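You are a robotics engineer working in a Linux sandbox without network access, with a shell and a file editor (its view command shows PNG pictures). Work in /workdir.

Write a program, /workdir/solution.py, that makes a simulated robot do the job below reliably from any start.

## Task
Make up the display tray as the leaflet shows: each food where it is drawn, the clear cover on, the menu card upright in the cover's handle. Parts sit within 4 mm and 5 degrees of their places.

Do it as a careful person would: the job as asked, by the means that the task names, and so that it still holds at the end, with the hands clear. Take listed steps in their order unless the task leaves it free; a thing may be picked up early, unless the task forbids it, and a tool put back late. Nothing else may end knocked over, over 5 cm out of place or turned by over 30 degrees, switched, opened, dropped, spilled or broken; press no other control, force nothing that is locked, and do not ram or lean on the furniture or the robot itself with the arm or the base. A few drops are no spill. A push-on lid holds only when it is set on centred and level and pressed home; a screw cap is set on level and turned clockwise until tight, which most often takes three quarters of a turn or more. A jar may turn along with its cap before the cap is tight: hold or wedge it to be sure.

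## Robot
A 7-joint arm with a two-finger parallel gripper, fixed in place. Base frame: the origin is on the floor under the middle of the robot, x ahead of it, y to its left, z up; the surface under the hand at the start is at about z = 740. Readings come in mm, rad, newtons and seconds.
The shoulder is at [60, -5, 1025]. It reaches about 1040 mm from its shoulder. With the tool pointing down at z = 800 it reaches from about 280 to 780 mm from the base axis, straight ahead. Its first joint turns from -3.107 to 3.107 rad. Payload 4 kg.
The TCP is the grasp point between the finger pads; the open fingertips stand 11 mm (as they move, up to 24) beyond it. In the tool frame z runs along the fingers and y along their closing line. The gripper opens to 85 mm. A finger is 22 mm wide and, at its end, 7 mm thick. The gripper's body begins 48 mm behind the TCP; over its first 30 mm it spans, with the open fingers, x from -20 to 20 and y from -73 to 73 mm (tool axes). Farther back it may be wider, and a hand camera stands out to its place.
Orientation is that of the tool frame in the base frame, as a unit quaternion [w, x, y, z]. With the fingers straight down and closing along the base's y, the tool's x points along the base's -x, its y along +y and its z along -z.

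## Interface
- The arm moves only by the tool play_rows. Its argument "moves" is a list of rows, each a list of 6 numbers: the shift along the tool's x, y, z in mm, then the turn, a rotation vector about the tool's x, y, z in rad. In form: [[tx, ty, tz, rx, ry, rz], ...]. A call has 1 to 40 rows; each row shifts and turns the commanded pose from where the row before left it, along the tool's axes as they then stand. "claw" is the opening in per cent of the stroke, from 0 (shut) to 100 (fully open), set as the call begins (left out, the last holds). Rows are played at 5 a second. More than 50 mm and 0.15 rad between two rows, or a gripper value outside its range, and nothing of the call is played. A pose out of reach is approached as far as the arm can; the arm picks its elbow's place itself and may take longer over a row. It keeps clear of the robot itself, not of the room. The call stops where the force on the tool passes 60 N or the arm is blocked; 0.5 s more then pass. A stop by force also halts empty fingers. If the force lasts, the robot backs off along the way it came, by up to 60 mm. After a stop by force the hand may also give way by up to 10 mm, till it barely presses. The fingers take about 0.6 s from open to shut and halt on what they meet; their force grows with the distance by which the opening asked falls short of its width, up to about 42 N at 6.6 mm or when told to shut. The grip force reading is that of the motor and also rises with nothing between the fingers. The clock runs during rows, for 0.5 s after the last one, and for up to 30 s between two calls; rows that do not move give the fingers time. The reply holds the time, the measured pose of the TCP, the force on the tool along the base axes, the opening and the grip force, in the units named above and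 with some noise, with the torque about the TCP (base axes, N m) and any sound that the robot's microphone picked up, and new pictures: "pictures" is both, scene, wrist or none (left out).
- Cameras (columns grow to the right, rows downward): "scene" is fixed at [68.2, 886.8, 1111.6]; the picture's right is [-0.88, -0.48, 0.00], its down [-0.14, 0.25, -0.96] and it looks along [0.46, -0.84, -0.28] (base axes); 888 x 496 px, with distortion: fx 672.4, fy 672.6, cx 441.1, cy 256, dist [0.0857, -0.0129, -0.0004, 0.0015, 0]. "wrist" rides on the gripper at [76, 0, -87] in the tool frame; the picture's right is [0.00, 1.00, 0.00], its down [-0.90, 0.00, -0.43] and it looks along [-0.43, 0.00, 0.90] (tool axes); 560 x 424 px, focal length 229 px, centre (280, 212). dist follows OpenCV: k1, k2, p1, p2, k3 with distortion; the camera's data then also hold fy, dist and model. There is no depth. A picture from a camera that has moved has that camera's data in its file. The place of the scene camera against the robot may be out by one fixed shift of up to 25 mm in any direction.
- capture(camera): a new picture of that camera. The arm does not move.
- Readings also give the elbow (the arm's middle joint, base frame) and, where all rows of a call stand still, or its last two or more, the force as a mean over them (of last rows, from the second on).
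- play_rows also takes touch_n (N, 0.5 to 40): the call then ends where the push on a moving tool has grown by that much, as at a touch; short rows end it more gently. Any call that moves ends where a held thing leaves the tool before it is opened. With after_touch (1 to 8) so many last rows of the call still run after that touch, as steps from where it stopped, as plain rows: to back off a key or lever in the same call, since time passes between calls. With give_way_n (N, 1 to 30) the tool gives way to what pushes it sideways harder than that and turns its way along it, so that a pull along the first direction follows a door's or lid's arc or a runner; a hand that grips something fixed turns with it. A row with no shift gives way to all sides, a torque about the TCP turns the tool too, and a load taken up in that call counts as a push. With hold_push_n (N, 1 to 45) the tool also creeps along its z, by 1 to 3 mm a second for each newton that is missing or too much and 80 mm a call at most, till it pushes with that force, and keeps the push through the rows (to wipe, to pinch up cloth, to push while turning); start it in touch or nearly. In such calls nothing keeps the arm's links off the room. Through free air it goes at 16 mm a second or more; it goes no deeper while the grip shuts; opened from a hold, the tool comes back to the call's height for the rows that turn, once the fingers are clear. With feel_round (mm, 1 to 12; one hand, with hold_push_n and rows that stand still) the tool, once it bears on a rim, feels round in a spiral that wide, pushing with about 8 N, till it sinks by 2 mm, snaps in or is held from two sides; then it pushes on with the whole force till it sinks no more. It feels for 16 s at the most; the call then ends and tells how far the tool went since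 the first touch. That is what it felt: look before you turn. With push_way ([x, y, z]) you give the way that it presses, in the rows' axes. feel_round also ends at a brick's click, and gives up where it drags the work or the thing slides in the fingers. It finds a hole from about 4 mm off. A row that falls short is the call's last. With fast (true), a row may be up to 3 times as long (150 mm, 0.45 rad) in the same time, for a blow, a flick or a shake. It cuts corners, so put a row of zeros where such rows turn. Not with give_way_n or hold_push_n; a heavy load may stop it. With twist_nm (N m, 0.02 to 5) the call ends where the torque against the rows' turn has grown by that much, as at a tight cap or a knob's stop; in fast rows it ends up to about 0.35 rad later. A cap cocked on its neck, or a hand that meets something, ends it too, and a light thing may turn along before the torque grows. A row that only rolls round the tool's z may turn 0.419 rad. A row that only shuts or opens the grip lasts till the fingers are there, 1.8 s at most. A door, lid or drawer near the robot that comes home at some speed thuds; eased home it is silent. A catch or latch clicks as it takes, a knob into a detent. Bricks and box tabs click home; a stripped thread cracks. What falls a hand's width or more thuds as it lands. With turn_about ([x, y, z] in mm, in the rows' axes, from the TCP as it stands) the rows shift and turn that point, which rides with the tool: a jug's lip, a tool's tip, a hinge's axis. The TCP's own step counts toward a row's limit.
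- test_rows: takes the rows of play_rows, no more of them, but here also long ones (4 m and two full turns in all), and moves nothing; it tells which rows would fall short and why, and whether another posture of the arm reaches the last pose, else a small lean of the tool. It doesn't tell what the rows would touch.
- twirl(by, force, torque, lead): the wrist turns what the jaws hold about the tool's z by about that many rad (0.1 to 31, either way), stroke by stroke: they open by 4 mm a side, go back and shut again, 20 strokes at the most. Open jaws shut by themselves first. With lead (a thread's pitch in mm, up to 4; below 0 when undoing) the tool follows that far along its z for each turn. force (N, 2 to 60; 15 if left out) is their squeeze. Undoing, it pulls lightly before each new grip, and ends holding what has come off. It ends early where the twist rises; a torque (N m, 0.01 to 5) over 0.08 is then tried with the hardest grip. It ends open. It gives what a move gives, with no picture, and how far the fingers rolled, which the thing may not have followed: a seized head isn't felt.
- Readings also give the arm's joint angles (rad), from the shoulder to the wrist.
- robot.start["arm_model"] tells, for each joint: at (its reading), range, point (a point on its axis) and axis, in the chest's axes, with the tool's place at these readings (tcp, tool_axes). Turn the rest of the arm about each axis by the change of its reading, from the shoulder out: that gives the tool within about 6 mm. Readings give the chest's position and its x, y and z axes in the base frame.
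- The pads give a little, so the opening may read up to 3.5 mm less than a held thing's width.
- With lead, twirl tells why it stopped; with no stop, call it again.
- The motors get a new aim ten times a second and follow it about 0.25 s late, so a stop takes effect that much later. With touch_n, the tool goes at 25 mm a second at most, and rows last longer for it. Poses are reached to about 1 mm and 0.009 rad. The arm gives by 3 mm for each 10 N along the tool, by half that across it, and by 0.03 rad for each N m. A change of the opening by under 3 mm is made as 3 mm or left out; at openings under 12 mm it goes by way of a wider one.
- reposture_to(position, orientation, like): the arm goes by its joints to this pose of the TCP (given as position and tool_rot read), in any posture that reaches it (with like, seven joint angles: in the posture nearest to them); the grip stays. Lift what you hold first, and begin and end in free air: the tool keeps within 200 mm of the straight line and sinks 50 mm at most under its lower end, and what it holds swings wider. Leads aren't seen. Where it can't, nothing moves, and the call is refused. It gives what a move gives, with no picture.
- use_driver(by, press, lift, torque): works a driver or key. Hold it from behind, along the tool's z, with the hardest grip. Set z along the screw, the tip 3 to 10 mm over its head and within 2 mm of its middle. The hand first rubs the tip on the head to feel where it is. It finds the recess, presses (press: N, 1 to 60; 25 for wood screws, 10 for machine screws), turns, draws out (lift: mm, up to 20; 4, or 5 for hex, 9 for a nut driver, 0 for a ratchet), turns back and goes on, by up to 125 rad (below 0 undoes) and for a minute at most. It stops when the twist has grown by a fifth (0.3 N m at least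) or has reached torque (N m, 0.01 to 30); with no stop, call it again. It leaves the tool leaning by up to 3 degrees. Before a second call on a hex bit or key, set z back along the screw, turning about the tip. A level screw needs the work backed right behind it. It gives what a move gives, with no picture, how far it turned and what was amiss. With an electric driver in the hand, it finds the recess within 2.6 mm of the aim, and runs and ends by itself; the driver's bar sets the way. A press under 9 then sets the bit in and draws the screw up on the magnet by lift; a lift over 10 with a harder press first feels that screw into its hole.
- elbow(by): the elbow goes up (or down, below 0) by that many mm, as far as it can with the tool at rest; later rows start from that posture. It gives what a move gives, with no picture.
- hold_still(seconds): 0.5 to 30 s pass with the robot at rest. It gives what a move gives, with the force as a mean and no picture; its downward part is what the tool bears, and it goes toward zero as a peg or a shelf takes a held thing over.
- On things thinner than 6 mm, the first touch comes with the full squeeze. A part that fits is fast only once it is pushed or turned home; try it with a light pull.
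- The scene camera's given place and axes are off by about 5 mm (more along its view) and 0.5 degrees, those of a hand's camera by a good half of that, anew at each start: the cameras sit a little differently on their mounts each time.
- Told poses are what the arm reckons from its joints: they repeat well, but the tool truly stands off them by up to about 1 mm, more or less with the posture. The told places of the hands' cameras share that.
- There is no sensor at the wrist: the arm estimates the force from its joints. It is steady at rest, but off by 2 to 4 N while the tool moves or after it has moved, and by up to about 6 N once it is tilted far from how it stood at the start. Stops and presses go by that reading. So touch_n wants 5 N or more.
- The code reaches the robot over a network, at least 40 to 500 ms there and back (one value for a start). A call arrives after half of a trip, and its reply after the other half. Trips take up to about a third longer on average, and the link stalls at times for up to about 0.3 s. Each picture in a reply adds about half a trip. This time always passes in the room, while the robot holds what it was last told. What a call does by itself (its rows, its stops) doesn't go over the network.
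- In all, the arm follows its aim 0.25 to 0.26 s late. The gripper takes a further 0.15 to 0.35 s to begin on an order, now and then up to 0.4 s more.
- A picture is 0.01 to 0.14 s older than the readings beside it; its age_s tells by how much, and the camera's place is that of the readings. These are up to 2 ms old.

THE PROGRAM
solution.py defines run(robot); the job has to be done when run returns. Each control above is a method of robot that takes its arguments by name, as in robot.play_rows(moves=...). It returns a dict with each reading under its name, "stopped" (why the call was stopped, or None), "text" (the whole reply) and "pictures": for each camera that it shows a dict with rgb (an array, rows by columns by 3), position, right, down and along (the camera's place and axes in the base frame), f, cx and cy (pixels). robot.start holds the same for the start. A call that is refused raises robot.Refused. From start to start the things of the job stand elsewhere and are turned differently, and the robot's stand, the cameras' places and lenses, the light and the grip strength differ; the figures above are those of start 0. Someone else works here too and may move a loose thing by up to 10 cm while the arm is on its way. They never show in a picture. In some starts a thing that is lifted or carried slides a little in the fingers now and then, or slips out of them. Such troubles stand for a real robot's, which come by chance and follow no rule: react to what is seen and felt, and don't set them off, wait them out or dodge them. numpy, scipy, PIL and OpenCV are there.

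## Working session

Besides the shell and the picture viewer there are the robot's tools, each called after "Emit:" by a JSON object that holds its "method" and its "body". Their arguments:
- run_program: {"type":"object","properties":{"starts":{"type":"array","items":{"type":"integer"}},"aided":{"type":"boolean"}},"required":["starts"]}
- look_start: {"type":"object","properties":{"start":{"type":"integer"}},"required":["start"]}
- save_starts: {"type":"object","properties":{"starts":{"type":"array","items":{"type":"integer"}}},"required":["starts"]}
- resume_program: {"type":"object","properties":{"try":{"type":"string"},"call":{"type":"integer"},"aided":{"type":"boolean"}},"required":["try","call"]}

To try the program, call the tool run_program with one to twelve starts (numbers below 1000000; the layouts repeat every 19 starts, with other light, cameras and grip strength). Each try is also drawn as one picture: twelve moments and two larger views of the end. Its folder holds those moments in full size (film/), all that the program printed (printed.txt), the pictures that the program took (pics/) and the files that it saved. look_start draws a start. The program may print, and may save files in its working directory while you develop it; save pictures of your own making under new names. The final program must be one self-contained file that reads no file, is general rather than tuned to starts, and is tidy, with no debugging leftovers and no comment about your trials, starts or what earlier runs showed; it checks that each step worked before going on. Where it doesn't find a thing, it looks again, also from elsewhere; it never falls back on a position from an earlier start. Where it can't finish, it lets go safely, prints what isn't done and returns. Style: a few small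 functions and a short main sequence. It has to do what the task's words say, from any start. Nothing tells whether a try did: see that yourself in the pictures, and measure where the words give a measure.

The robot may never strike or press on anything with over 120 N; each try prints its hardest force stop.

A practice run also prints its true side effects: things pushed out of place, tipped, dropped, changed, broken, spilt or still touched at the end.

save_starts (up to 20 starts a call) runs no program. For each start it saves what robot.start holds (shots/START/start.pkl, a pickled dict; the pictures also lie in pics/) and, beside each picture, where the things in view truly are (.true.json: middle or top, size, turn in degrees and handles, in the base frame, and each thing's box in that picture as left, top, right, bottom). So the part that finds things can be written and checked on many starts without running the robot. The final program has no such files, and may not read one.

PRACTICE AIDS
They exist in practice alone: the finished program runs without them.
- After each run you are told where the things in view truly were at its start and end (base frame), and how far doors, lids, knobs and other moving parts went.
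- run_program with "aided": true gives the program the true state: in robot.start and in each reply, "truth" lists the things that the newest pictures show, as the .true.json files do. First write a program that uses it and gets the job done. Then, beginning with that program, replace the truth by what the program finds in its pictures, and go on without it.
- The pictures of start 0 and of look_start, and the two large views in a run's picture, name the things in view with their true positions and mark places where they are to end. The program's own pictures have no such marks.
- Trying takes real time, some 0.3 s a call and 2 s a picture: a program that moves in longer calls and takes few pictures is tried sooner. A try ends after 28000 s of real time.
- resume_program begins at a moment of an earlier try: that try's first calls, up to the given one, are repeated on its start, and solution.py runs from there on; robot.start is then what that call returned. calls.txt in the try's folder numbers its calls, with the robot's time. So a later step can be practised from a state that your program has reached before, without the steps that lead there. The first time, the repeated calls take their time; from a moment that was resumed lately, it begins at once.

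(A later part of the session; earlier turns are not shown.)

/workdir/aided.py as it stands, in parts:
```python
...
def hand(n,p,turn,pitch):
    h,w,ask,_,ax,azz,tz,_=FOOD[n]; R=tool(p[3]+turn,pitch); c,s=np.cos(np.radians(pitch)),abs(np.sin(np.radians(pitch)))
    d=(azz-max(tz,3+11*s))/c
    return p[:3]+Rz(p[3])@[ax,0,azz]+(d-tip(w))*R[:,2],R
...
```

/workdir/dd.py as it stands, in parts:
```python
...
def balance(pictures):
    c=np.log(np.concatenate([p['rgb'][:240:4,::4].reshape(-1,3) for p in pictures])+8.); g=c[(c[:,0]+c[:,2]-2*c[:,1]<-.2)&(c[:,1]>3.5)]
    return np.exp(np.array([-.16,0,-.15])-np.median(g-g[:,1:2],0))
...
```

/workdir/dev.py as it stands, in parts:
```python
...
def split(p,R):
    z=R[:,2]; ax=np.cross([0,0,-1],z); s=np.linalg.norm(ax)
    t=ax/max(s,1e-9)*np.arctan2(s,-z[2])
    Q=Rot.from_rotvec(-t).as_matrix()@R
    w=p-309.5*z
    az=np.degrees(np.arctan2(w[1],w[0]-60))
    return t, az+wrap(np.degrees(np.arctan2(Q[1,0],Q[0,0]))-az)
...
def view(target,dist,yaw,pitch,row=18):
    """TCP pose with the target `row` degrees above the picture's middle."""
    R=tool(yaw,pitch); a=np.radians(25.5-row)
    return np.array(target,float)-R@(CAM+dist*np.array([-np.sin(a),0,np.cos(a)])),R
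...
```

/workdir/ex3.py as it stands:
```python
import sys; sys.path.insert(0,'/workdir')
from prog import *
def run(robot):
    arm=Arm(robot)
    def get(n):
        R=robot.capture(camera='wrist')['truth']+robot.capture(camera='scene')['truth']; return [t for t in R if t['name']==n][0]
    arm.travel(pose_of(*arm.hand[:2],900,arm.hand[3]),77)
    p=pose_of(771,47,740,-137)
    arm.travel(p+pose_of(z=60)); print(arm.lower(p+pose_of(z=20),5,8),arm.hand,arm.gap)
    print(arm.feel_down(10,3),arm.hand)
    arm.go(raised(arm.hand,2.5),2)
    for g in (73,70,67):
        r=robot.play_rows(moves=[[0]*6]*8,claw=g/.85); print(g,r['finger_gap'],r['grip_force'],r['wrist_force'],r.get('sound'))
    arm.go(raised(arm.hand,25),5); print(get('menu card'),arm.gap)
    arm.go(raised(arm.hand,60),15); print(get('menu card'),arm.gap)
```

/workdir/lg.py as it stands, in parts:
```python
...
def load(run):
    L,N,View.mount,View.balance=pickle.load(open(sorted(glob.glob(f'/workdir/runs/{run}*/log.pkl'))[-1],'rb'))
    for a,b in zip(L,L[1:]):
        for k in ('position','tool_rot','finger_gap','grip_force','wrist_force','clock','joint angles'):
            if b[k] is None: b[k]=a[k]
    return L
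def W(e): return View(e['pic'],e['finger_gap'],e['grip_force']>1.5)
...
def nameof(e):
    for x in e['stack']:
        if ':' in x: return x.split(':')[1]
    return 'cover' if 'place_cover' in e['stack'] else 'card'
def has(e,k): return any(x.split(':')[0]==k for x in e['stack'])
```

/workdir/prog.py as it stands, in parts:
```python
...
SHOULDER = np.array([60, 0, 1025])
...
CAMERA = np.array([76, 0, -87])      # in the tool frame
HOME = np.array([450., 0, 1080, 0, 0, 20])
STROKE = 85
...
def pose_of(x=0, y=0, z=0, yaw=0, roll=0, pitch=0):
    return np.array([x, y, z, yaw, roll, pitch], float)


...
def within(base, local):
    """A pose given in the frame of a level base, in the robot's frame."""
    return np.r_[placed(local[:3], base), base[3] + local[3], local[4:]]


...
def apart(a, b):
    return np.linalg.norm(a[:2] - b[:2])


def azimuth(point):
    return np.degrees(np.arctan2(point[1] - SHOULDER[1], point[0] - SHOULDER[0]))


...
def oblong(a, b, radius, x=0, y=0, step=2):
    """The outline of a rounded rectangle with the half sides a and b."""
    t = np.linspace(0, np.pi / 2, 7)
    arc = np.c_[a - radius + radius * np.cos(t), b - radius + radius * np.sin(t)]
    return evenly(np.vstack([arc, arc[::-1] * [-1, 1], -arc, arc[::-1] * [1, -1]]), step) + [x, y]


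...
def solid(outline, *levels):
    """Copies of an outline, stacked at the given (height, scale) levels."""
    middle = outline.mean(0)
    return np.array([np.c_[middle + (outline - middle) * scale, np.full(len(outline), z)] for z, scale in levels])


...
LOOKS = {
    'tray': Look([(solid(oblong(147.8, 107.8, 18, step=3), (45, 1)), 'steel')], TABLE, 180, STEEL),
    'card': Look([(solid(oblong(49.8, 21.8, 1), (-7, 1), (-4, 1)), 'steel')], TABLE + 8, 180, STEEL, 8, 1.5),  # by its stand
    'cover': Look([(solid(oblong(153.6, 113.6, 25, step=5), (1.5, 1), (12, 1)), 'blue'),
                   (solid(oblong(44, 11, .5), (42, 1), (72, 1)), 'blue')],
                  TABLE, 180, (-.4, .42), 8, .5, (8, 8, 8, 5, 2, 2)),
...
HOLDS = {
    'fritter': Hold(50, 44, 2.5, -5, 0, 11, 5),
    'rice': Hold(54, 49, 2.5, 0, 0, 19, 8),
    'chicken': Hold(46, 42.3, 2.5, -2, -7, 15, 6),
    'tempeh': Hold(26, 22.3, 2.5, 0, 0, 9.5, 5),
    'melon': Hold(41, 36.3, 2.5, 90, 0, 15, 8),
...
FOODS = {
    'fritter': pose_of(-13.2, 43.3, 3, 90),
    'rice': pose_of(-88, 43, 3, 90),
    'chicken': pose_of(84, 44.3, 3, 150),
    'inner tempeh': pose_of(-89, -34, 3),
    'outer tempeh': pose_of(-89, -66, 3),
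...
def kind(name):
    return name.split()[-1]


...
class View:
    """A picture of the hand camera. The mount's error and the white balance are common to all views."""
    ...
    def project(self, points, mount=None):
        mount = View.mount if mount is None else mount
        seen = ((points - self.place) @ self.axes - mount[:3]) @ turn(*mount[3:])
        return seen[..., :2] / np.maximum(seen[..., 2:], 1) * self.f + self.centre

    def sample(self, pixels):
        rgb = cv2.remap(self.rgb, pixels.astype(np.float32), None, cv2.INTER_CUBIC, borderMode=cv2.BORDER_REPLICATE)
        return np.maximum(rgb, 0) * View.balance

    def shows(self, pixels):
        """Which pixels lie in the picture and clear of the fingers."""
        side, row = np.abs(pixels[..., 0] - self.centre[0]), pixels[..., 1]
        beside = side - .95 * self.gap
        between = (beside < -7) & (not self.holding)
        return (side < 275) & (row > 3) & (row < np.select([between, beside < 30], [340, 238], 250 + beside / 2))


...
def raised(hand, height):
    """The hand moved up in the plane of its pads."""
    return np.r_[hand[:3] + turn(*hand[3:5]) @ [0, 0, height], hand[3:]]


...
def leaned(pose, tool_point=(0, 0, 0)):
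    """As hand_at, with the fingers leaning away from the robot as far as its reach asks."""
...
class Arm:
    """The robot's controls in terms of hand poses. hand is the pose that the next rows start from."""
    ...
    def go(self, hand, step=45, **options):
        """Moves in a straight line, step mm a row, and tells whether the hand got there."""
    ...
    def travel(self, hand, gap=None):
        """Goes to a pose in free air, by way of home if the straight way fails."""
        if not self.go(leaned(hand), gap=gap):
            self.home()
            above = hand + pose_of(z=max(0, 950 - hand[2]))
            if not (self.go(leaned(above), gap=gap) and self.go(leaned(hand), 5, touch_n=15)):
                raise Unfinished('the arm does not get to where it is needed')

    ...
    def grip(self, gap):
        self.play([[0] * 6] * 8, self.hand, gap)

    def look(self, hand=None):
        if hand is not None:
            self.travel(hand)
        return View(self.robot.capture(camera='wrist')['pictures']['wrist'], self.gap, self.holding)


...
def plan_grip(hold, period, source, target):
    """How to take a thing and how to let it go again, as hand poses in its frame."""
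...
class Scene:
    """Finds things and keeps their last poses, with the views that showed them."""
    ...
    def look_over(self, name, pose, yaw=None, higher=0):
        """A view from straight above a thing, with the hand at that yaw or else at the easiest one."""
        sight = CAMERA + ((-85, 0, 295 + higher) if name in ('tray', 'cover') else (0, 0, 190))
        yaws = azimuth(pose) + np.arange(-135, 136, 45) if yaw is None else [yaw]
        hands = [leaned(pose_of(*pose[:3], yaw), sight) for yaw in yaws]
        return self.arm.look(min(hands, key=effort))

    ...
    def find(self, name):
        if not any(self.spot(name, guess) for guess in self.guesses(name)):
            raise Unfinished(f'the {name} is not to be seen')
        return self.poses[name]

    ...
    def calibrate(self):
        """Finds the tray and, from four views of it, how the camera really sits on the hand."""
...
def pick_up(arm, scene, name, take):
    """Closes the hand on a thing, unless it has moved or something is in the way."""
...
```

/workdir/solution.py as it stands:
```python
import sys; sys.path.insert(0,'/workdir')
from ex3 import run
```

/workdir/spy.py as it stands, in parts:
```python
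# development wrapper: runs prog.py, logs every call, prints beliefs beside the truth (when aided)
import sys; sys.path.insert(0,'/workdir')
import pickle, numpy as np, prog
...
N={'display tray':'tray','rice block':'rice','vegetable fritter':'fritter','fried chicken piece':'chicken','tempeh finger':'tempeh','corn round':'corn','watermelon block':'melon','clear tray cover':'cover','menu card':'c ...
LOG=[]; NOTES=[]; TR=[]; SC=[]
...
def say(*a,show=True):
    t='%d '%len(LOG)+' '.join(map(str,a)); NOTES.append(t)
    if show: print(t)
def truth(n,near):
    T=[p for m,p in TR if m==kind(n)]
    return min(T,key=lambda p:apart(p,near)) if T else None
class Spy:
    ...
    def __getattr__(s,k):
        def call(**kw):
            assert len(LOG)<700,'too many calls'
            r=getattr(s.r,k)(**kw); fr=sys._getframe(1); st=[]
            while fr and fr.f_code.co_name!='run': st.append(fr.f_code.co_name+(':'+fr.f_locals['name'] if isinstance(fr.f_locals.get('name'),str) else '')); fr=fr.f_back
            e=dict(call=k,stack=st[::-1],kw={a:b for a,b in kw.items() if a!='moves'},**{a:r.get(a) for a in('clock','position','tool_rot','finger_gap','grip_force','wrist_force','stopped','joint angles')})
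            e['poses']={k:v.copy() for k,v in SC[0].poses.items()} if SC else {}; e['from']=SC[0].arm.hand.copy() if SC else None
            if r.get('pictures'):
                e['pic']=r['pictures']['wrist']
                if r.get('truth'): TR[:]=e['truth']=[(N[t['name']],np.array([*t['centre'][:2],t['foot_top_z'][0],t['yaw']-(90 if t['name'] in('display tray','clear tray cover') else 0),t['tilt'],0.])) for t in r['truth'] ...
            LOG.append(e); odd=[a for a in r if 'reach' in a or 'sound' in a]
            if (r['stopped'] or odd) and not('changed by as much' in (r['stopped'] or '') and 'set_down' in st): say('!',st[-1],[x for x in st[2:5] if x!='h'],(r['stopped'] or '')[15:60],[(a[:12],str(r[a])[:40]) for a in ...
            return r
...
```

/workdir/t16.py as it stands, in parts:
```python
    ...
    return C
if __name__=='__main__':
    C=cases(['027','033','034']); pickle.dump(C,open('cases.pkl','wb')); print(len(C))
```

```bash
cd /workdir && python3 -c "import scipy,cv2,numpy; print(scipy.__version__,cv2.__version__,numpy.__version__)" && cat > t23.py <<'E'
from lg import *
from collections import defaultdict
D=defaultdict(list)
for d in sorted(glob.glob('runs/035*/log.pkl')):
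    L=load(d.split('/')[1])
    for a,e in zip(L,L[1:]):
        if has(a,'pick_up') and has(a,'grip') and has(e,'carry'): D[kind(nameof(a))].append((a['finger_gap'],a['grip_force'],e['grip_force']))
for k,v in D.items(): print(k,HOLDS[k][:2],np.min(v,0),np.median(v,0),np.max(v,0))
E
python3 t23.py
cat > ex4.py <<'E'
import sys; sys.path.insert(0,'/workdir')
import spy, pickle
from prog import *
from spy import LOG, truth
def main(robot):
    arm=Arm(robot); sc=Scene(arm); sc.calibrate(); rng=np.random.default_rng(int(abs(sc.poses['tray'][0]*1000))); D=[]
    T=lambda n,near: truth(n,near)
    def true_pose(n):
        for y in (0,-40,40):
            if T(n,HOME) is not None: break
            arm.look(within(pose_of(*SHOULDER,y),pose_of(450,0,65,pitch=28)))
        return T(n,HOME)
    cover=sc.find('cover').copy(); pan=None
    for n in list(FOODS)+['card']:
        try:
            src=sc.find(n).copy(); hold=HOLDS[kind(n)]; per=LOOKS[kind(n)].period
            take,_=plan_grip(hold,per,src,src)
            if not pick_up(arm,sc,n,take): continue
            arm.go(raised(arm.hand,25),8); arm.travel(raised(arm.hand,50+45*(n=='card'))); z=arm.hand[2]; u=rng.uniform()
            if n=='card': p=src+pose_of(*rng.uniform(-25,25,2)) if u<.4 else within(cover,pose_of(*rng.uniform(-1,1,2)*(50,40)))
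            elif u<.75: p=within(sc.poses['tray'],pose_of(*rng.uniform(-1,1,2)*(160,120)))
            elif u<.9: p=src+pose_of(*rng.uniform(-60,60,2))
            else: p=within(cover,pose_of(*rng.uniform(-1,1,2)*(150,110)))
            h=pose_of(*p[:2],z+8,azimuth(p)+rng.uniform(-120,120),*rng.uniform(-12,12,2)); d=rng.normal(size=2); d/=np.linalg.norm(d)
            arm.travel(h); arm.go(arm.hand+pose_of(*d*45),gap=STROKE); arm.travel(raised(arm.hand,60))
            sc.poses.pop(n); k=kind(n)
            first=sc.look_over(n,pose_of(*p[:2],765)); t=T(n,p); R=[q for q in robot.r.capture(camera='wrist')['truth'] if spy.N[q['name']]==k]
            if t is None: print('lost',n); continue
            raw=min(R,key=lambda q:apart(np.array(q['centre']),p)); g=pose_of(*(t[:2]+rng.uniform(-10,10,2)),765); yaw=azimuth(g)
            E=[LOG[-1]]
            for s in ((0,0,200),(0,-110,200),(0,110,200),(100,0,200),(-70,0,200)):
                arm.look(leaned(pose_of(*g[:3],yaw),CAMERA+s)); E.append(LOG[-1])
            D.append(dict(name=n,E=E,raw=raw,drop=p,poses={a:b.copy() for a,b in sc.poses.items()},mount=View.mount.copy(),bal=View.balance.copy()))
            sc.poses[n]=pose_of(*t[:2],744,t[3]); spy.say(n,'z',raw['foot_top_z'],'tilt',raw['tilt'],show=False)
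        except (Slipped,Unfinished) as x: print(n,repr(x)); arm.grip(STROKE)
    print(' '.join('%s:%.0f/%d'%(d['name'][:4],d['raw']['foot_top_z'][0],d['raw']['tilt']) for d in D))
    pickle.dump(D,open('drops.pkl','wb'))
def run(robot):
    spy.print=lambda *a:None
    main(spy.Spy(robot))
E
printf "import sys; sys.path.insert(0,'/workdir')\nfrom ex4 import run\n" > solution.py
```

```text
1.16.1 4.12.0 2.3.5
fritter (50, 44) [42.8  1.3  0.2] [45.2  2.   1.5] [45.3  4.3  4.1]
rice (54, 49) [51.1  6.4  6.3] [51.3   7.3   7.15] [52.   9.2  9.3]
chicken (46, 42.3) [45.1  7.2  6.6] [45.2   7.9   7.95] [45.6  9.1 10. ]
tempeh (26, 22.3) [24.8  6.2  6.2] [24.8   8.15  8.5 ] [25.  11.1 10.8]
melon (41, 36.3) [38.2  5.5  5.3] [38.8   7.75  7.8 ] [38.9  9.   9.1]
corn (46, 41) [44.4 10.9 10.5] [45.4 13.1 13.5] [46.1 21.3 21.3]
cover (22, 0) [21.8 27.  27. ] [22.  30.8 30.3] [24.  44.5 44.9]
card (3, 0) [ 2.7 14.  13.8] [ 2.8 23.6 23.5] [ 3.6 39.4 39.7]
```

Emit:
{"method": "run_program", "body": {"starts": [0,1,2,3,4,5,6,7,8,9], "aided": true}}

```text
start 0: the program ran to its end; ended at 445 s after 213 calls; force stops 0; side effects: none; picture: runs/042_start0/film.png
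truly, at the start (base frame, mm): display tray middle [442.0, -10.0, 763.0], turned -46.0 degrees; rice block middle [604.0, 473.0, 763.0], turned 8.0 degrees; vegetable fritter middle [618.0, 392.0, 755.0], turned -62.0 degrees; fried chicken piece middle [624.0, 311.0, 759.0], turned 15.0 degrees; tempeh finger middle [498.0, 479.0, 753.0], turned 6.0 degrees; tempeh finger middle [507.0, 426.0, 753.0], turned 11.0 degrees; corn round middle [513.0, 362.0, 761.0], turned -82.0 degrees; watermelon block middle [525.0, 291.0, 757.0], turned -86.0 degrees; clear tray cover middle [556.0, -341.0, 776.0], turned -94.0 degrees; menu card middle [761.0, 279.0, 778.0], turned -84.0 degrees; leaflet middle [866.0, -48.0, 873.0], turned -89.0 degrees
truly, at the end (base frame, mm): display tray middle [443.0, -11.0, 763.0], turned -46.0 degrees; rice block middle [506.0, -15.0, 768.0], turned 82.0 degrees; vegetable fritter middle [680.0, -386.0, 791.0], turned -121.0 degrees; fried chicken piece middle [665.0, 197.0, 755.0], turned 5.0 degrees; tempeh finger middle [471.0, 402.0, 753.0], turned 97.0 degrees; tempeh finger middle [510.0, 427.0, 753.0], turned 11.0 degrees; corn round middle [658.0, 138.0, 757.0], turned 142.0 degrees; watermelon block middle [584.0, 272.0, 763.0], turned -45.0 degrees; clear tray cover middle [556.0, -341.0, 776.0], turned -94.0 degrees; menu card middle [496.0, -535.0, 741.0], turned 46.0 degrees
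frit:780/0 rice:734/125 chic:740/180 inne:744/0 melo:744/12 corn:740/180 card:740/90

start 1: the program ran to its end; ended at 392 s after 232 calls; force stops 0; side effects: none; picture: runs/042_start1/film.png
truly, at the start (base frame, mm): display tray middle [555.0, -120.0, 763.0], turned -92.0 degrees; rice block middle [565.0, 280.0, 763.0], turned 22.0 degrees; vegetable fritter middle [599.0, 206.0, 755.0], turned -48.0 degrees; fried chicken piece middle [626.0, 129.0, 759.0], turned 29.0 degrees; tempeh finger middle [461.0, 259.0, 753.0], turned 20.0 degrees; tempeh finger middle [484.0, 210.0, 753.0], turned 25.0 degrees; corn round middle [506.0, 150.0, 761.0], turned -68.0 degrees; watermelon block middle [536.0, 84.0, 757.0], turned -72.0 degrees; clear tray cover middle [624.0, -451.0, 776.0], turned -114.0 degrees; menu card middle [764.0, 63.0, 778.0], turned -58.0 degrees
truly, at the end (base frame, mm): display tray middle [555.0, -120.0, 763.0], turned -91.0 degrees; rice block middle [414.0, -108.0, 805.0], turned -70.0 degrees; vegetable fritter middle [590.0, -169.0, 754.0], turned -16.0 degrees; fried chicken piece middle [561.0, -141.0, 774.0], turned -155.0 degrees; tempeh finger middle [641.0, -180.0, 753.0], turned 45.0 degrees; corn round middle [572.0, -60.0, 765.0], turned -91.0 degrees; watermelon block middle [579.0, -282.0, 760.0], turned -12.0 degrees; clear tray cover middle [623.0, -452.0, 776.0], turned -114.0 degrees; menu card middle [678.0, -420.0, 781.0], turned -56.0 degrees; leaflet middle [964.0, -128.0, 873.0], turned -88.0 degrees
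frit:743/0 rice:784/2 chic:730/60 inne:736/124 oute:743/0 melo:740/166 corn:734/90 card:780/90

start 2: the program ran to its end; ended at 407 s after 233 calls; force stops 0; side effects: none; picture: runs/042_start2/film.png
truly, at the start (base frame, mm): display tray middle [379.0, -482.0, 763.0], turned 90.0 degrees; rice block middle [741.0, -213.0, 763.0], turned -43.0 degrees; vegetable fritter middle [688.0, -276.0, 755.0], turned -113.0 degrees; fried chicken piece middle [630.0, -332.0, 759.0], turned -36.0 degrees; tempeh finger middle [678.0, -128.0, 753.0], turned -45.0 degrees; tempeh finger middle [643.0, -169.0, 753.0], turned -40.0 degrees; corn round middle [598.0, -215.0, 761.0], turned -133.0 degrees; watermelon block middle [551.0, -269.0, 757.0], turned -137.0 degrees; clear tray cover middle [95.0, -750.0, 776.0], turned -131.0 degrees; menu card middle [722.0, -384.0, 778.0], turned -145.0 degrees
truly, at the end (base frame, mm): display tray middle [380.0, -482.0, 763.0], turned 90.0 degrees; rice block middle [460.0, -534.0, 775.0], turned -85.0 degrees; vegetable fritter middle [298.0, -523.0, 754.0], turned 161.0 degrees; fried chicken piece middle [292.0, -459.0, 758.0], turned 2.0 degrees; tempeh finger middle [371.0, -433.0, 753.0], turned 88.0 degrees; tempeh finger middle [465.0, -409.0, 756.0], turned 16.0 degrees; corn round middle [365.0, -527.0, 760.0], turned -128.0 degrees; watermelon block middle [474.0, -442.0, 756.0], turned -68.0 degrees; clear tray cover middle [95.0, -750.0, 776.0], turned -131.0 degrees; menu card middle [118.0, -677.0, 781.0], turned 119.0 degrees
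frit:743/180 rice:727/125 chic:743/0 inne:743/180 oute:741/28 melo:743/180 corn:743/0 card:780/90

start 3: the program ran to its end; ended at 405 s after 219 calls; force stops 0; side effects: none; picture: runs/042_start3/film.png
truly, at the start (base frame, mm): display tray middle [595.0, -70.0, 763.0], turned -95.0 degrees; rice block middle [571.0, 429.0, 763.0], turned 1.0 degrees; vegetable fritter middle [576.0, 347.0, 755.0], turned -69.0 degrees; fried chicken piece middle [574.0, 266.0, 759.0], turned 8.0 degrees; tempeh finger middle [467.0, 446.0, 753.0], turned -1.0 degrees; tempeh finger middle [470.0, 393.0, 753.0], turned 4.0 degrees; corn round middle [469.0, 328.0, 761.0], turned -89.0 degrees; watermelon block middle [473.0, 257.0, 757.0], turned -93.0 degrees; clear tray cover middle [640.0, -391.0, 776.0], turned 98.0 degrees; menu card middle [783.0, 185.0, 778.0], turned -88.0 degrees
truly, at the end (base frame, mm): display tray middle [595.0, -70.0, 763.0], turned -95.0 degrees; rice block middle [576.0, 139.0, 765.0], turned -8.0 degrees; vegetable fritter middle [760.0, -320.0, 791.0], turned 166.0 degrees; fried chicken piece middle [492.0, -109.0, 758.0], turned 73.0 degrees; tempeh finger middle [658.0, -107.0, 753.0], turned -160.0 degrees; tempeh finger middle [593.0, -138.0, 763.0], turned -108.0 degrees; corn round middle [770.0, -66.0, 757.0], turned 178.0 degrees; watermelon block middle [628.0, -130.0, 767.0], turned -161.0 degrees; clear tray cover middle [640.0, -391.0, 776.0], turned 98.0 degrees; menu card middle [680.0, 75.0, 741.0], turned 42.0 degrees; card stand middle [785.0, 185.0, 751.0], turned 3.0 degrees; leaflet middle [929.0, -10.0, 873.0], turned -90.0 degrees; portion pan middle [521.0, 350.0, 746.0], turned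 -89.0 degrees
rice Slipped()
frit:780/0 chic:743/180 inne:743/0 oute:738/37 melo:743/27 corn:740/0 card:740/90

start 4: the program crashed; ended at 165 s after 64 calls; force stops 0; side effects: none; picture: runs/042_start4/film.png
truly, at the start (base frame, mm): display tray middle [511.0, -93.0, 763.0], turned 73.0 degrees; rice block middle [551.0, 345.0, 763.0], turned 22.0 degrees; vegetable fritter middle [585.0, 271.0, 755.0], turned -48.0 degrees; fried chicken piece middle [612.0, 194.0, 759.0], turned 29.0 degrees; tempeh finger middle [447.0, 323.0, 753.0], turned 20.0 degrees; tempeh finger middle [470.0, 274.0, 753.0], turned 25.0 degrees; corn round middle [492.0, 214.0, 761.0], turned -68.0 degrees; watermelon block middle [522.0, 148.0, 757.0], turned -72.0 degrees; clear tray cover middle [589.0, -445.0, 776.0], turned -28.0 degrees; menu card middle [770.0, 27.0, 778.0], turned -97.0 degrees
truly, at the end (base frame, mm): 
Traceback (most recent call last):
  File "/workdir/ex4.py", line 40, in run
    main(spy.Spy(robot))
    ~~~~^^^^^^^^^^^^^^^^
  File "/workdir/ex4.py", line 29, in main
    raw=min(R,key=lambda q:apart(np.array(q['centre']),p)); g=pose_of(*(t[:2]+rng.uniform(-10,10,2)),765); yaw=azimuth(g)
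ValueError: min() iterable argument is empty

start 5: the program ran to its end; ended at 410 s after 236 calls; force stops 0; side effects: none; picture: runs/042_start5/film.png
truly, at the start (base frame, mm): display tray middle [579.0, 43.0, 763.0], turned -86.0 degrees; rice block middle [624.0, 433.0, 763.0], turned -14.0 degrees; vegetable fritter middle [608.0, 353.0, 755.0], turned -84.0 degrees; fried chicken piece middle [585.0, 275.0, 759.0], turned -7.0 degrees; tempeh finger middle [528.0, 477.0, 753.0], turned -16.0 degrees; tempeh finger middle [517.0, 424.0, 753.0], turned -11.0 degrees; corn round middle [500.0, 362.0, 761.0], turned -104.0 degrees; watermelon block middle [485.0, 292.0, 757.0], turned -108.0 degrees; clear tray cover middle [484.0, -294.0, 776.0], turned 111.0 degrees; menu card middle [734.0, 353.0, 778.0], turned -99.0 degrees
truly, at the end (base frame, mm): display tray middle [579.0, 43.0, 763.0], turned -86.0 degrees; rice block middle [755.0, 82.0, 766.0], turned -67.0 degrees; vegetable fritter middle [428.0, 116.0, 797.0], turned -124.0 degrees; fried chicken piece middle [593.0, 93.0, 758.0], turned 93.0 degrees; tempeh finger middle [576.0, 201.0, 749.0], turned -34.0 degrees; corn round middle [680.0, 28.0, 772.0], turned -154.0 degrees; watermelon block middle [454.0, 286.0, 761.0], turned -103.0 degrees; clear tray cover middle [484.0, -294.0, 776.0], turned 111.0 degrees; menu card middle [393.0, -47.0, 741.0], turned 6.0 degrees
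frit:784/3 rice:732/59 chic:743/180 inne:743/0 oute:740/180 melo:744/10 corn:736/62 card:740/90

start 6: the program ran to its end; ended at 438 s after 233 calls; force stops 0; side effects: none; picture: runs/042_start6/film.png
truly, at the start (base frame, mm): display tray middle [655.0, 158.0, 763.0], turned -94.0 degrees; rice block middle [591.0, 548.0, 763.0], turned 16.0 degrees; vegetable fritter middle [617.0, 471.0, 755.0], turned -54.0 degrees; fried chicken piece middle [635.0, 392.0, 759.0], turned 23.0 degrees; tempeh finger middle [485.0, 539.0, 753.0], turned 14.0 degrees; tempeh finger middle [502.0, 487.0, 753.0], turned 19.0 degrees; corn round middle [518.0, 425.0, 761.0], turned -74.0 degrees; watermelon block middle [540.0, 357.0, 757.0], turned -78.0 degrees; clear tray cover middle [682.0, -291.0, 776.0], turned -73.0 degrees; menu card middle [759.0, 345.0, 778.0], turned -98.0 degrees
truly, at the end (base frame, mm): display tray middle [655.0, 158.0, 763.0], turned -94.0 degrees; rice block middle [603.0, -187.0, 774.0], turned -73.0 degrees; vegetable fritter middle [576.0, 215.0, 754.0], turned -12.0 degrees; fried chicken piece middle [750.0, 19.0, 755.0], turned 26.0 degrees; tempeh finger middle [721.0, 255.0, 796.0], turned 65.0 degrees; tempeh finger middle [832.0, -330.0, 790.0], turned 58.0 degrees; corn round middle [465.0, 472.0, 766.0], turned -84.0 degrees; watermelon block middle [536.0, 227.0, 789.0], turned -128.0 degrees; clear tray cover middle [683.0, -293.0, 776.0], turned -73.0 degrees; menu card middle [821.0, 239.0, 760.0], turned -180.0 degrees; card stand middle [763.0, 344.0, 751.0], turned -7.0 degrees; leaflet middle [929.0, 90.0, 873.0], turned -90.0 degrees; portion pan middle [562.0, 459.0, 746.0], turned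 -74.0 degrees
frit:743/0 rice:732/55 chic:740/0 inne:780/0 oute:786/0 melo:755/63 corn:743/15 card:740/90

start 7: the program ran to its end; ended at 368 s after 192 calls; force stops 0; side effects: none; picture: runs/042_start7/film.png
truly, at the start (base frame, mm): display tray middle [681.0, -112.0, 763.0], turned -176.0 degrees; rice block middle [622.0, 304.0, 763.0], turned 7.0 degrees; vegetable fritter middle [635.0, 223.0, 755.0], turned -63.0 degrees; fried chicken piece middle [641.0, 142.0, 759.0], turned 14.0 degrees; tempeh finger middle [516.0, 311.0, 753.0], turned 5.0 degrees; tempeh finger middle [525.0, 257.0, 753.0], turned 10.0 degrees; corn round middle [531.0, 194.0, 761.0], turned -83.0 degrees; watermelon block middle [542.0, 122.0, 757.0], turned -87.0 degrees; clear tray cover middle [569.0, -470.0, 776.0], turned 93.0 degrees; menu card middle [750.0, 177.0, 778.0], turned -105.0 degrees; portion pan middle [580.0, 220.0, 746.0], turned -83.0 degrees
truly, at the end (base frame, mm): display tray middle [681.0, -113.0, 763.0], turned -176.0 degrees; rice block middle [584.0, 61.0, 766.0], turned -8.0 degrees; vegetable fritter middle [534.0, 275.0, 763.0], turned 29.0 degrees; tempeh finger middle [516.0, 313.0, 753.0], turned 9.0 degrees; tempeh finger middle [527.0, 248.0, 753.0], turned 9.0 degrees; corn round middle [799.0, -34.0, 765.0], turned -89.0 degrees; watermelon block middle [482.0, -554.0, 793.0], turned 121.0 degrees; clear tray cover middle [569.0, -470.0, 776.0], turned 93.0 degrees; menu card middle [577.0, -412.0, 781.0], turned -166.0 degrees; leaflet middle [920.0, -214.0, 873.0], turned -88.0 degrees
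frit:754/10 rice:732/59 chic:739/175 melo:780/0 corn:734/97 card:780/90

start 8: the program ran to its end; ended at 389 s after 213 calls; force stops 0; side effects: none; picture: runs/042_start8/film.png
truly, at the start (base frame, mm): display tray middle [540.0, 45.0, 763.0], turned 68.0 degrees; rice block middle [585.0, 510.0, 763.0], turned 2.0 degrees; vegetable fritter middle [592.0, 429.0, 755.0], turned -68.0 degrees; fried chicken piece middle [591.0, 347.0, 759.0], turned 9.0 degrees; tempeh finger middle [480.0, 526.0, 753.0], turned 0.0 degrees; tempeh finger middle [484.0, 472.0, 753.0], turned 5.0 degrees; corn round middle [485.0, 408.0, 761.0], turned -88.0 degrees; watermelon block middle [490.0, 336.0, 757.0], turned -92.0 degrees; clear tray cover middle [650.0, -312.0, 776.0], turned 80.0 degrees; menu card middle [704.0, 389.0, 778.0], turned -116.0 degrees; portion pan middle [536.0, 430.0, 746.0], turned -88.0 degrees
truly, at the end (base frame, mm): display tray middle [541.0, 45.0, 763.0], turned 68.0 degrees; rice block middle [585.0, 511.0, 763.0], turned 2.0 degrees; vegetable fritter middle [582.0, 463.0, 764.0], turned -34.0 degrees; fried chicken piece middle [540.0, 412.0, 759.0], turned 102.0 degrees; tempeh finger middle [522.0, -29.0, 753.0], turned -21.0 degrees; tempeh finger middle [537.0, -10.0, 763.0], turned -72.0 degrees; corn round middle [503.0, 135.0, 765.0], turned 156.0 degrees; watermelon block middle [587.0, -139.0, 760.0], turned 28.0 degrees; clear tray cover middle [650.0, -313.0, 776.0], turned 80.0 degrees; menu card middle [560.0, -316.0, 781.0], turned 70.0 degrees
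frit:732/45 chic:744/0 inne:743/0 oute:736/46 melo:740/90 corn:737/90 card:780/90

start 9: the program ran to its end; ended at 449 s after 233 calls; force stops 0; side effects: none; picture: runs/042_start9/film.png
truly, at the start (base frame, mm): display tray middle [625.0, -115.0, 763.0], turned 91.0 degrees; rice block middle [568.0, 266.0, 763.0], turned 0.0 degrees; vegetable fritter middle [572.0, 184.0, 755.0], turned -70.0 degrees; fried chicken piece middle [568.0, 103.0, 759.0], turned 7.0 degrees; tempeh finger middle [464.0, 285.0, 753.0], turned -2.0 degrees; tempeh finger middle [466.0, 231.0, 753.0], turned 3.0 degrees; corn round middle [464.0, 167.0, 761.0], turned -90.0 degrees; watermelon block middle [467.0, 95.0, 757.0], turned -94.0 degrees; clear tray cover middle [560.0, -478.0, 776.0], turned 39.0 degrees; menu card middle [706.0, 165.0, 778.0], turned -87.0 degrees; portion pan middle [516.0, 187.0, 746.0], turned -90.0 degrees
truly, at the end (base frame, mm): display tray middle [625.0, -115.0, 763.0], turned 91.0 degrees; rice block middle [563.0, 261.0, 763.0], turned 104.0 degrees; vegetable fritter middle [809.0, -54.0, 758.0], turned 89.0 degrees; fried chicken piece middle [699.0, -167.0, 758.0], turned -119.0 degrees; corn round middle [645.0, -555.0, 797.0], turned 104.0 degrees; watermelon block middle [457.0, -430.0, 793.0], turned -33.0 degrees; clear tray cover middle [559.0, -478.0, 776.0], turned 39.0 degrees; menu card middle [548.0, -464.0, 813.0], turned 50.0 degrees
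frit:732/139 rice:744/180 chic:743/0 inne:743/0 oute:743/0 melo:780/0 corn:780/0 card:812/90
```

```bash
cd /workdir && cat > dr.py <<'E'
from lg import *
def drops():
    D=[]
    for f in sorted(glob.glob('/workdir/runs/04[2-9]_*/drops.pkl')):
        for d in pickle.load(open(f,'rb')): d['run']=f.split('/')[-2]; D.append(d)
    return D
def views(d):
    View.mount,View.balance=d['mount'],d['bal']; return [W(e) for e in d['E']]
def crop(v,c,box=(130,130),z=1.5):
    im=np.ascontiguousarray((v.rgb*View.balance)[...,::-1].clip(0,255).astype(np.uint8)); o=np.round(v.project(np.array(c))-np.array(box)/2)
    return cv2.resize(cv2.warpAffine(im,np.float32([[1,0,-o[0]],[0,1,-o[1]]]),box),None,fx=z,fy=z,interpolation=cv2.INTER_CUBIC),o
def sheet(ims,n,name='v/a.png'): cv2.imwrite(name,np.vstack([np.hstack((ims+[ims[0]*0]*n)[j:j+n]) for j in range(0,len(ims),n)]))
E
python3 - <<'E'
import sys; sys.path.insert(0,'/workdir')
from dr import *
D=drops(); ims=[]
for i,d in enumerate(D):
    if d['raw']['tilt']<5 and d['raw']['foot_top_z'][0]<750: continue
    im,_=crop(views(d)[1],d['raw']['centre'],z=1.2); cv2.putText(im,'%d %s %d'%(i,d['name'][:5],d['raw']['tilt']),(2,12),0,.45,(0,255,255),1); ims.append(im)
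sheet(ims,10); print(len(D),len(ims))
E
```

```text
Traceback (most recent call last):
  File "<stdin>", line 6, in <module>
  File "/workdir/dr.py", line 8, in views
    View.mount,View.balance=d['mount'],d['bal']; return [W(e) for e in d['E']]
                                                         ~^^^
  File "/workdir/lg.py", line 9, in W
    def W(e): return View(e['pic'],e['finger_gap'],e['grip_force']>1.5)
                                                   ^^^^^^^^^^^^^^^^^^^
TypeError: '>' not supported between instances of 'NoneType' and 'float'
```

View /workdir/v/a.png

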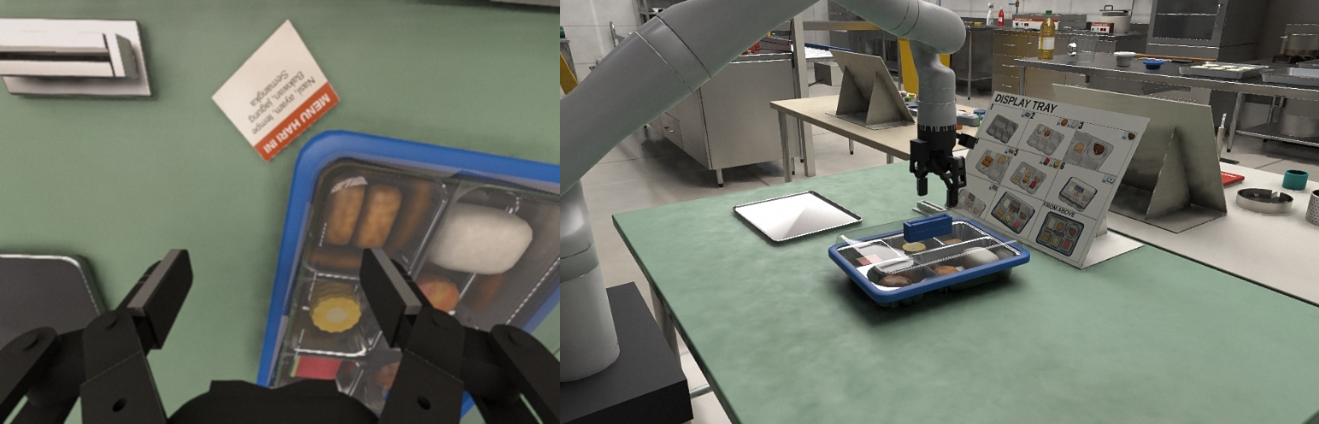

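```bash
cd /workdir && sed -i "s/return \[W(e) for e in d\['E'\]\]/return [View(e['pic'],85,False) for e in d['E']]/" dr.py
python3 - <<'E'
import sys; sys.path.insert(0,'/workdir')
from dr import *
D=drops(); ims=[]
for i,d in enumerate(D):
    if d['raw']['tilt']<5 and d['raw']['foot_top_z'][0]<750: continue
    im,_=crop(views(d)[1],d['raw']['centre'],z=1.2); cv2.putText(im,'%d %s %d'%(i,d['name'][:5],d['raw']['tilt']),(2,12),0,.45,(0,255,255),1); ims.append(im)
sheet(ims,10); print(len(D),len(ims))
E
```

```text
67 52
```

View /workdir/v/a.png

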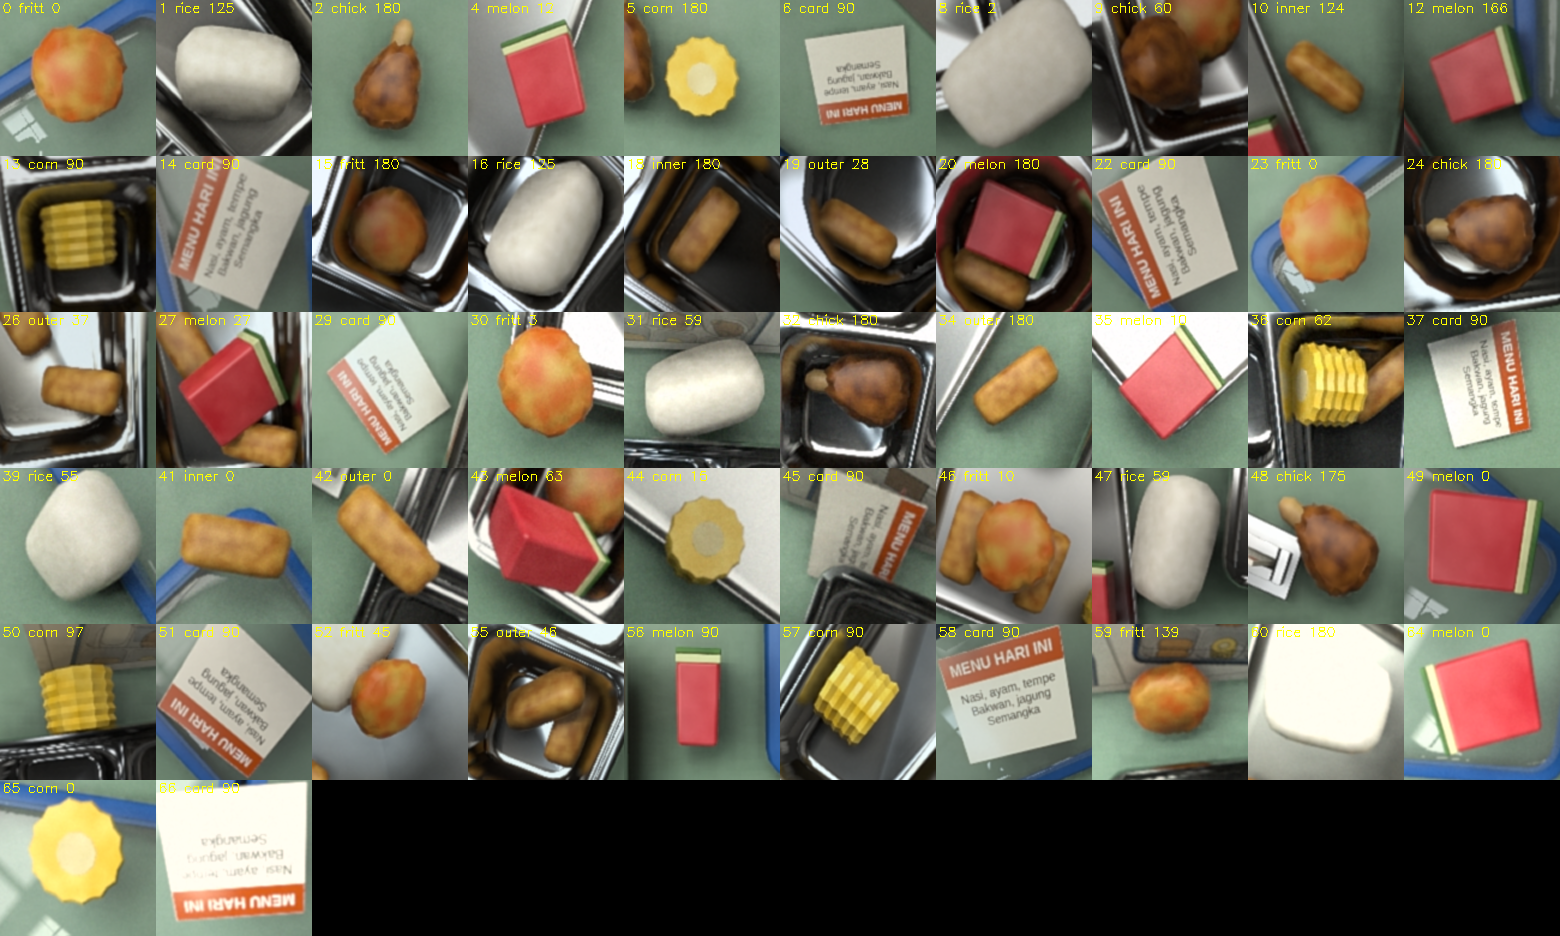

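```bash
cd /workdir && cat > tum.py <<'E'
from dr import *
from scipy.optimize import differential_evolution
import time
LOOKS['flat card']=Look([(solid(oblong(30,35,1),(0,1),(3,1)),'any')],TABLE,360,(.02,-.08))
def cloud(look):
    p=np.concatenate([r.reshape(-1,3) for r,_ in look.shape])
    ways=Rotation.random(400,0).apply([1,0,0])
    return np.unique(p[(p@ways.T).argmax(0)],axis=0)
def likeness(look,rgb):
    tint=np.array(look.tint)
    depth = np.clip(hue(rgb) @ tint / (tint @ tint), .6, 1.3)[..., None]
    return np.exp(-((hue(rgb) - depth * tint) ** 2).sum(2) / (.07 + .08 * np.linalg.norm(tint)) ** 2)
def evidence(look,view,blur):
    pixels=np.indices(view.rgb.shape[:2])[::-1].transpose(1,2,0); rgb=view.sample(pixels); like=likeness(look,rgb)
    layers = cv2.GaussianBlur(np.dstack([rgb, 100 * like]), (0, 0), 1)
    slope = np.gradient(layers, axis=1) + 1j * np.gradient(layers, axis=0)
    edge = (slope ** 2).sum(2) / ((np.abs(slope) ** 2).sum(2) + 150)
    field=np.dstack([edge.real,edge.imag,like-P['level']])*view.shows(pixels)[...,None]
    field=cv2.GaussianBlur(field.astype(np.float32),(0,0),blur); field[...,2]=field[...,2].cumsum(1)
    return field
P=dict(level=.35,w=1,blur=1.,pop=30,it=80,strat='randtobest1bin',K=24)
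def tumbled(look,views,near,others,seed=0):
    pts=cloud(look); mid=(pts.max(0)+pts.min(0))/2; pts=(pts-mid).astype(np.float32); size=np.linalg.norm(pts,axis=1).mean()
    F=[evidence(look,v,P['blur']) for v in views]; a=np.arange(P['K'])*2*np.pi/P['K']; dirs=np.float32([np.cos(a),np.sin(a)])
    def doubt(x):
        x=x.reshape(6,-1).T; points=pts@Rotation.from_rotvec(x[:,3:]).as_matrix().transpose(0,2,1)+x[:,None,:3]; total=0
        for v,f in zip(views,F):
            px=np.float32(v.project(points)); c=np.take_along_axis(px,(dirs.T@px.transpose(0,2,1)).argmax(2)[...,None],1); side=np.roll(c,-1,1)-c
            s=c[:,:,None]+side[:,:,None]*np.float32([[.125],[.375],[.625],[.875]])
            val=cv2.remap(f,s.reshape(len(x),-1,2),None,cv2.INTER_LINEAR,borderMode=cv2.BORDER_REPLICATE).reshape(len(x),-1,4,3).mean(2)
            z=side[...,0]+1j*side[...,1]; r=size*v.f/np.linalg.norm(x[:,:3]-v.place,axis=1)
            edge=-((val[...,0]-1j*val[...,1])*z*z/(abs(z)+1e-6)).real.sum(1)/(abs(z).sum(1)+1e-6)
            area=(val[...,2]*side[...,1]).sum(1)/(np.pi*r*r)
            total=total+area+P['w']*edge
        crowd=sum(np.maximum(0,1-np.linalg.norm(x[:,:3]-o,axis=1)/20) for o in others)
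        return crowd-total/len(views)+np.maximum(0,TABLE-1-points[...,2].min(1))/20
    b=[(near[0]-35,near[0]+35),(near[1]-35,near[1]+35),(TABLE,TABLE+90)]+[(-2.5,2.5)]*3
    r=differential_evolution(doubt,b,P['strat'],P['it'],P['pop'],0,vectorized=True,updating='deferred',polish=False,seed=seed,recombination=.9,mutation=(.4,.9))
    return r.x,-r.fun,pts
def test(D,use=(2,3,4),show=True,only=None):
    ims=[]; E=[]
    for i,d in enumerate(D):
        if only and i not in only: continue
        V=views(d); V=[V[k] for k in use]; k=kind(d['name']); look=LOOKS['flat card' if k=='card' else k]; c=np.array(d['raw']['centre'])
        near=c+np.random.default_rng(i).uniform(-12,12,3)
        others=[p[:3]+[0,0,12] for m,p in d['E'][1].get('truth',[]) if m in [kind(f) for f in FOODS] and apart(p,c)>.1]
        t0=time.time(); x,s,pts=tumbled(look,V,near,others); R=Rotation.from_rotvec(x[3:]); tilt=np.degrees(np.arccos(R.as_matrix()[2,2]))
        tt=d['raw']['tilt']-(90 if k=='card' else 0); fold=lambda t:min(abs(t),180-abs(t)); e=x[:3]-c; E.append([np.hypot(*e[:2]),abs(e[2]),abs(fold(tilt)-fold(tt)),s])
        bad=E[-1][0]>4 or E[-1][1]>5 or E[-1][2]>15
        if bad and show: print(i,k,e,'tilt %.0f/%d'%(tilt,tt),'%.2f'%s,'%.1fs'%(time.time()-t0))
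        if bad or only:
            for v in V[:2]:
                im,o=crop(v,c,z=1.2); h=cv2.convexHull(np.int32((v.project(R.apply(pts)+x[:3])-o+.5)*1.2)); cv2.polylines(im,[h],True,(255,255,0)); cv2.putText(im,'%d %.2f'%(i,s),(2,12),0,.45,(0,255,255),1); ims.append(im)
    E=np.array(E); print(P,'bad',((E[:,0]>4)|(E[:,1]>5)|(E[:,2]>15)).sum(),'of',len(E),'median',np.median(E,0),'min score',np.sort(E[:,3])[:4])
    if ims: sheet(ims[:50],10)
if __name__=='__main__': test(drops())
E
time python3 tum.py
```

```text
Traceback (most recent call last):
  File "/workdir/tum.py", line 56, in <module>
    if __name__=='__main__': test(drops())
                             ~~~~^^^^^^^^^
  File "/workdir/tum.py", line 47, in test
    t0=time.time(); x,s,pts=tumbled(look,V,near,others); R=Rotation.from_rotvec(x[3:]); tilt=np.degrees(np.arccos(R.as_matrix()[2,2]))
                            ~~~~~~~^^^^^^^^^^^^^^^^^^^^
  File "/workdir/tum.py", line 38, in tumbled
    r=differential_evolution(doubt,b,P['strat'],P['it'],P['pop'],0,vectorized=True,updating='deferred',polish=False,seed=seed,recombination=.9,mutation=(.4,.9))
ValueError: Please select a valid mutation strategy

real	0m1.013s
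user	0m0.962s
sys	0m0.295s
```

```bash
cd /workdir && sed -i "s/differential_evolution(doubt,b,P\['strat'\]/differential_evolution(doubt,b,(),P['strat']/" tum.py && time python3 tum.py
```

```text
1 rice [15.1  -8.83 30.06] tilt 21/125 1.12 1.0s
2 chicken [-10.87   1.04  14.62] tilt 55/180 0.22 0.8s
6 card [ -3.65 -38.19  53.49] tilt 16/0 0.54 0.7s
8 rice [14.68 -0.34  7.38] tilt 19/2 1.16 1.0s
12 melon [2.24 6.47 6.51] tilt 44/166 0.62 0.6s
13 corn [ 4.74  7.42 10.58] tilt 96/90 0.91 0.7s
15 fritter [ 2.14 -1.12  4.73] tilt 21/180 0.76 0.9s
16 rice [ 9.88 -4.68 19.81] tilt 178/125 1.26 1.0s
17 chicken [ 4.04 -0.01 -0.43] tilt 14/0 0.66 0.8s
20 melon [6.99 3.68 7.64] tilt 13/180 0.71 0.7s
24 chicken [1.13 0.85 1.34] tilt 159/180 0.70 0.8s
29 card [-17.4  -34.27  63.99] tilt 117/0 0.44 0.6s
36 corn [1.31 1.66 2.39] tilt 94/62 0.83 0.7s
40 chicken [-9.85 -3.64 10.75] tilt 142/0 0.25 0.9s
45 card [18.84  0.8  11.49] tilt 160/0 0.64 0.7s
47 rice [-0.9   0.73  3.29] tilt 25/59 1.08 1.0s
49 melon [ 0.13 -0.58 -3.21] tilt 20/0 0.89 0.7s
51 card [  2.37 -14.26  -7.21] tilt 24/0 0.77 0.6s
53 chicken [  7.11 -11.34   0.02] tilt 137/0 0.34 0.8s
54 tempeh [3.09 3.27 3.86] tilt 117/0 0.72 0.9s
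56 melon [-0.72  0.38  3.55] tilt 41/90 0.61 0.7s
61 chicken [ 2.41 -0.72  1.94] tilt 17/0 0.68 0.9s
64 melon [ 0.23 -1.05 -2.91] tilt 18/0 0.87 0.6s
66 card [ -5.54  -3.03 -16.36] tilt 29/0 0.67 0.6s
{'level': 0.35, 'w': 1, 'blur': 1.0, 'pop': 30, 'it': 80, 'strat': 'randtobest1bin', 'K': 24} bad 24 of 67 median [1.33 1.42 6.17 0.81] min score [0.22 0.25 0.32 0.34]
real	0m56.325s
user	0m56.698s
sys	0m2.439s
```

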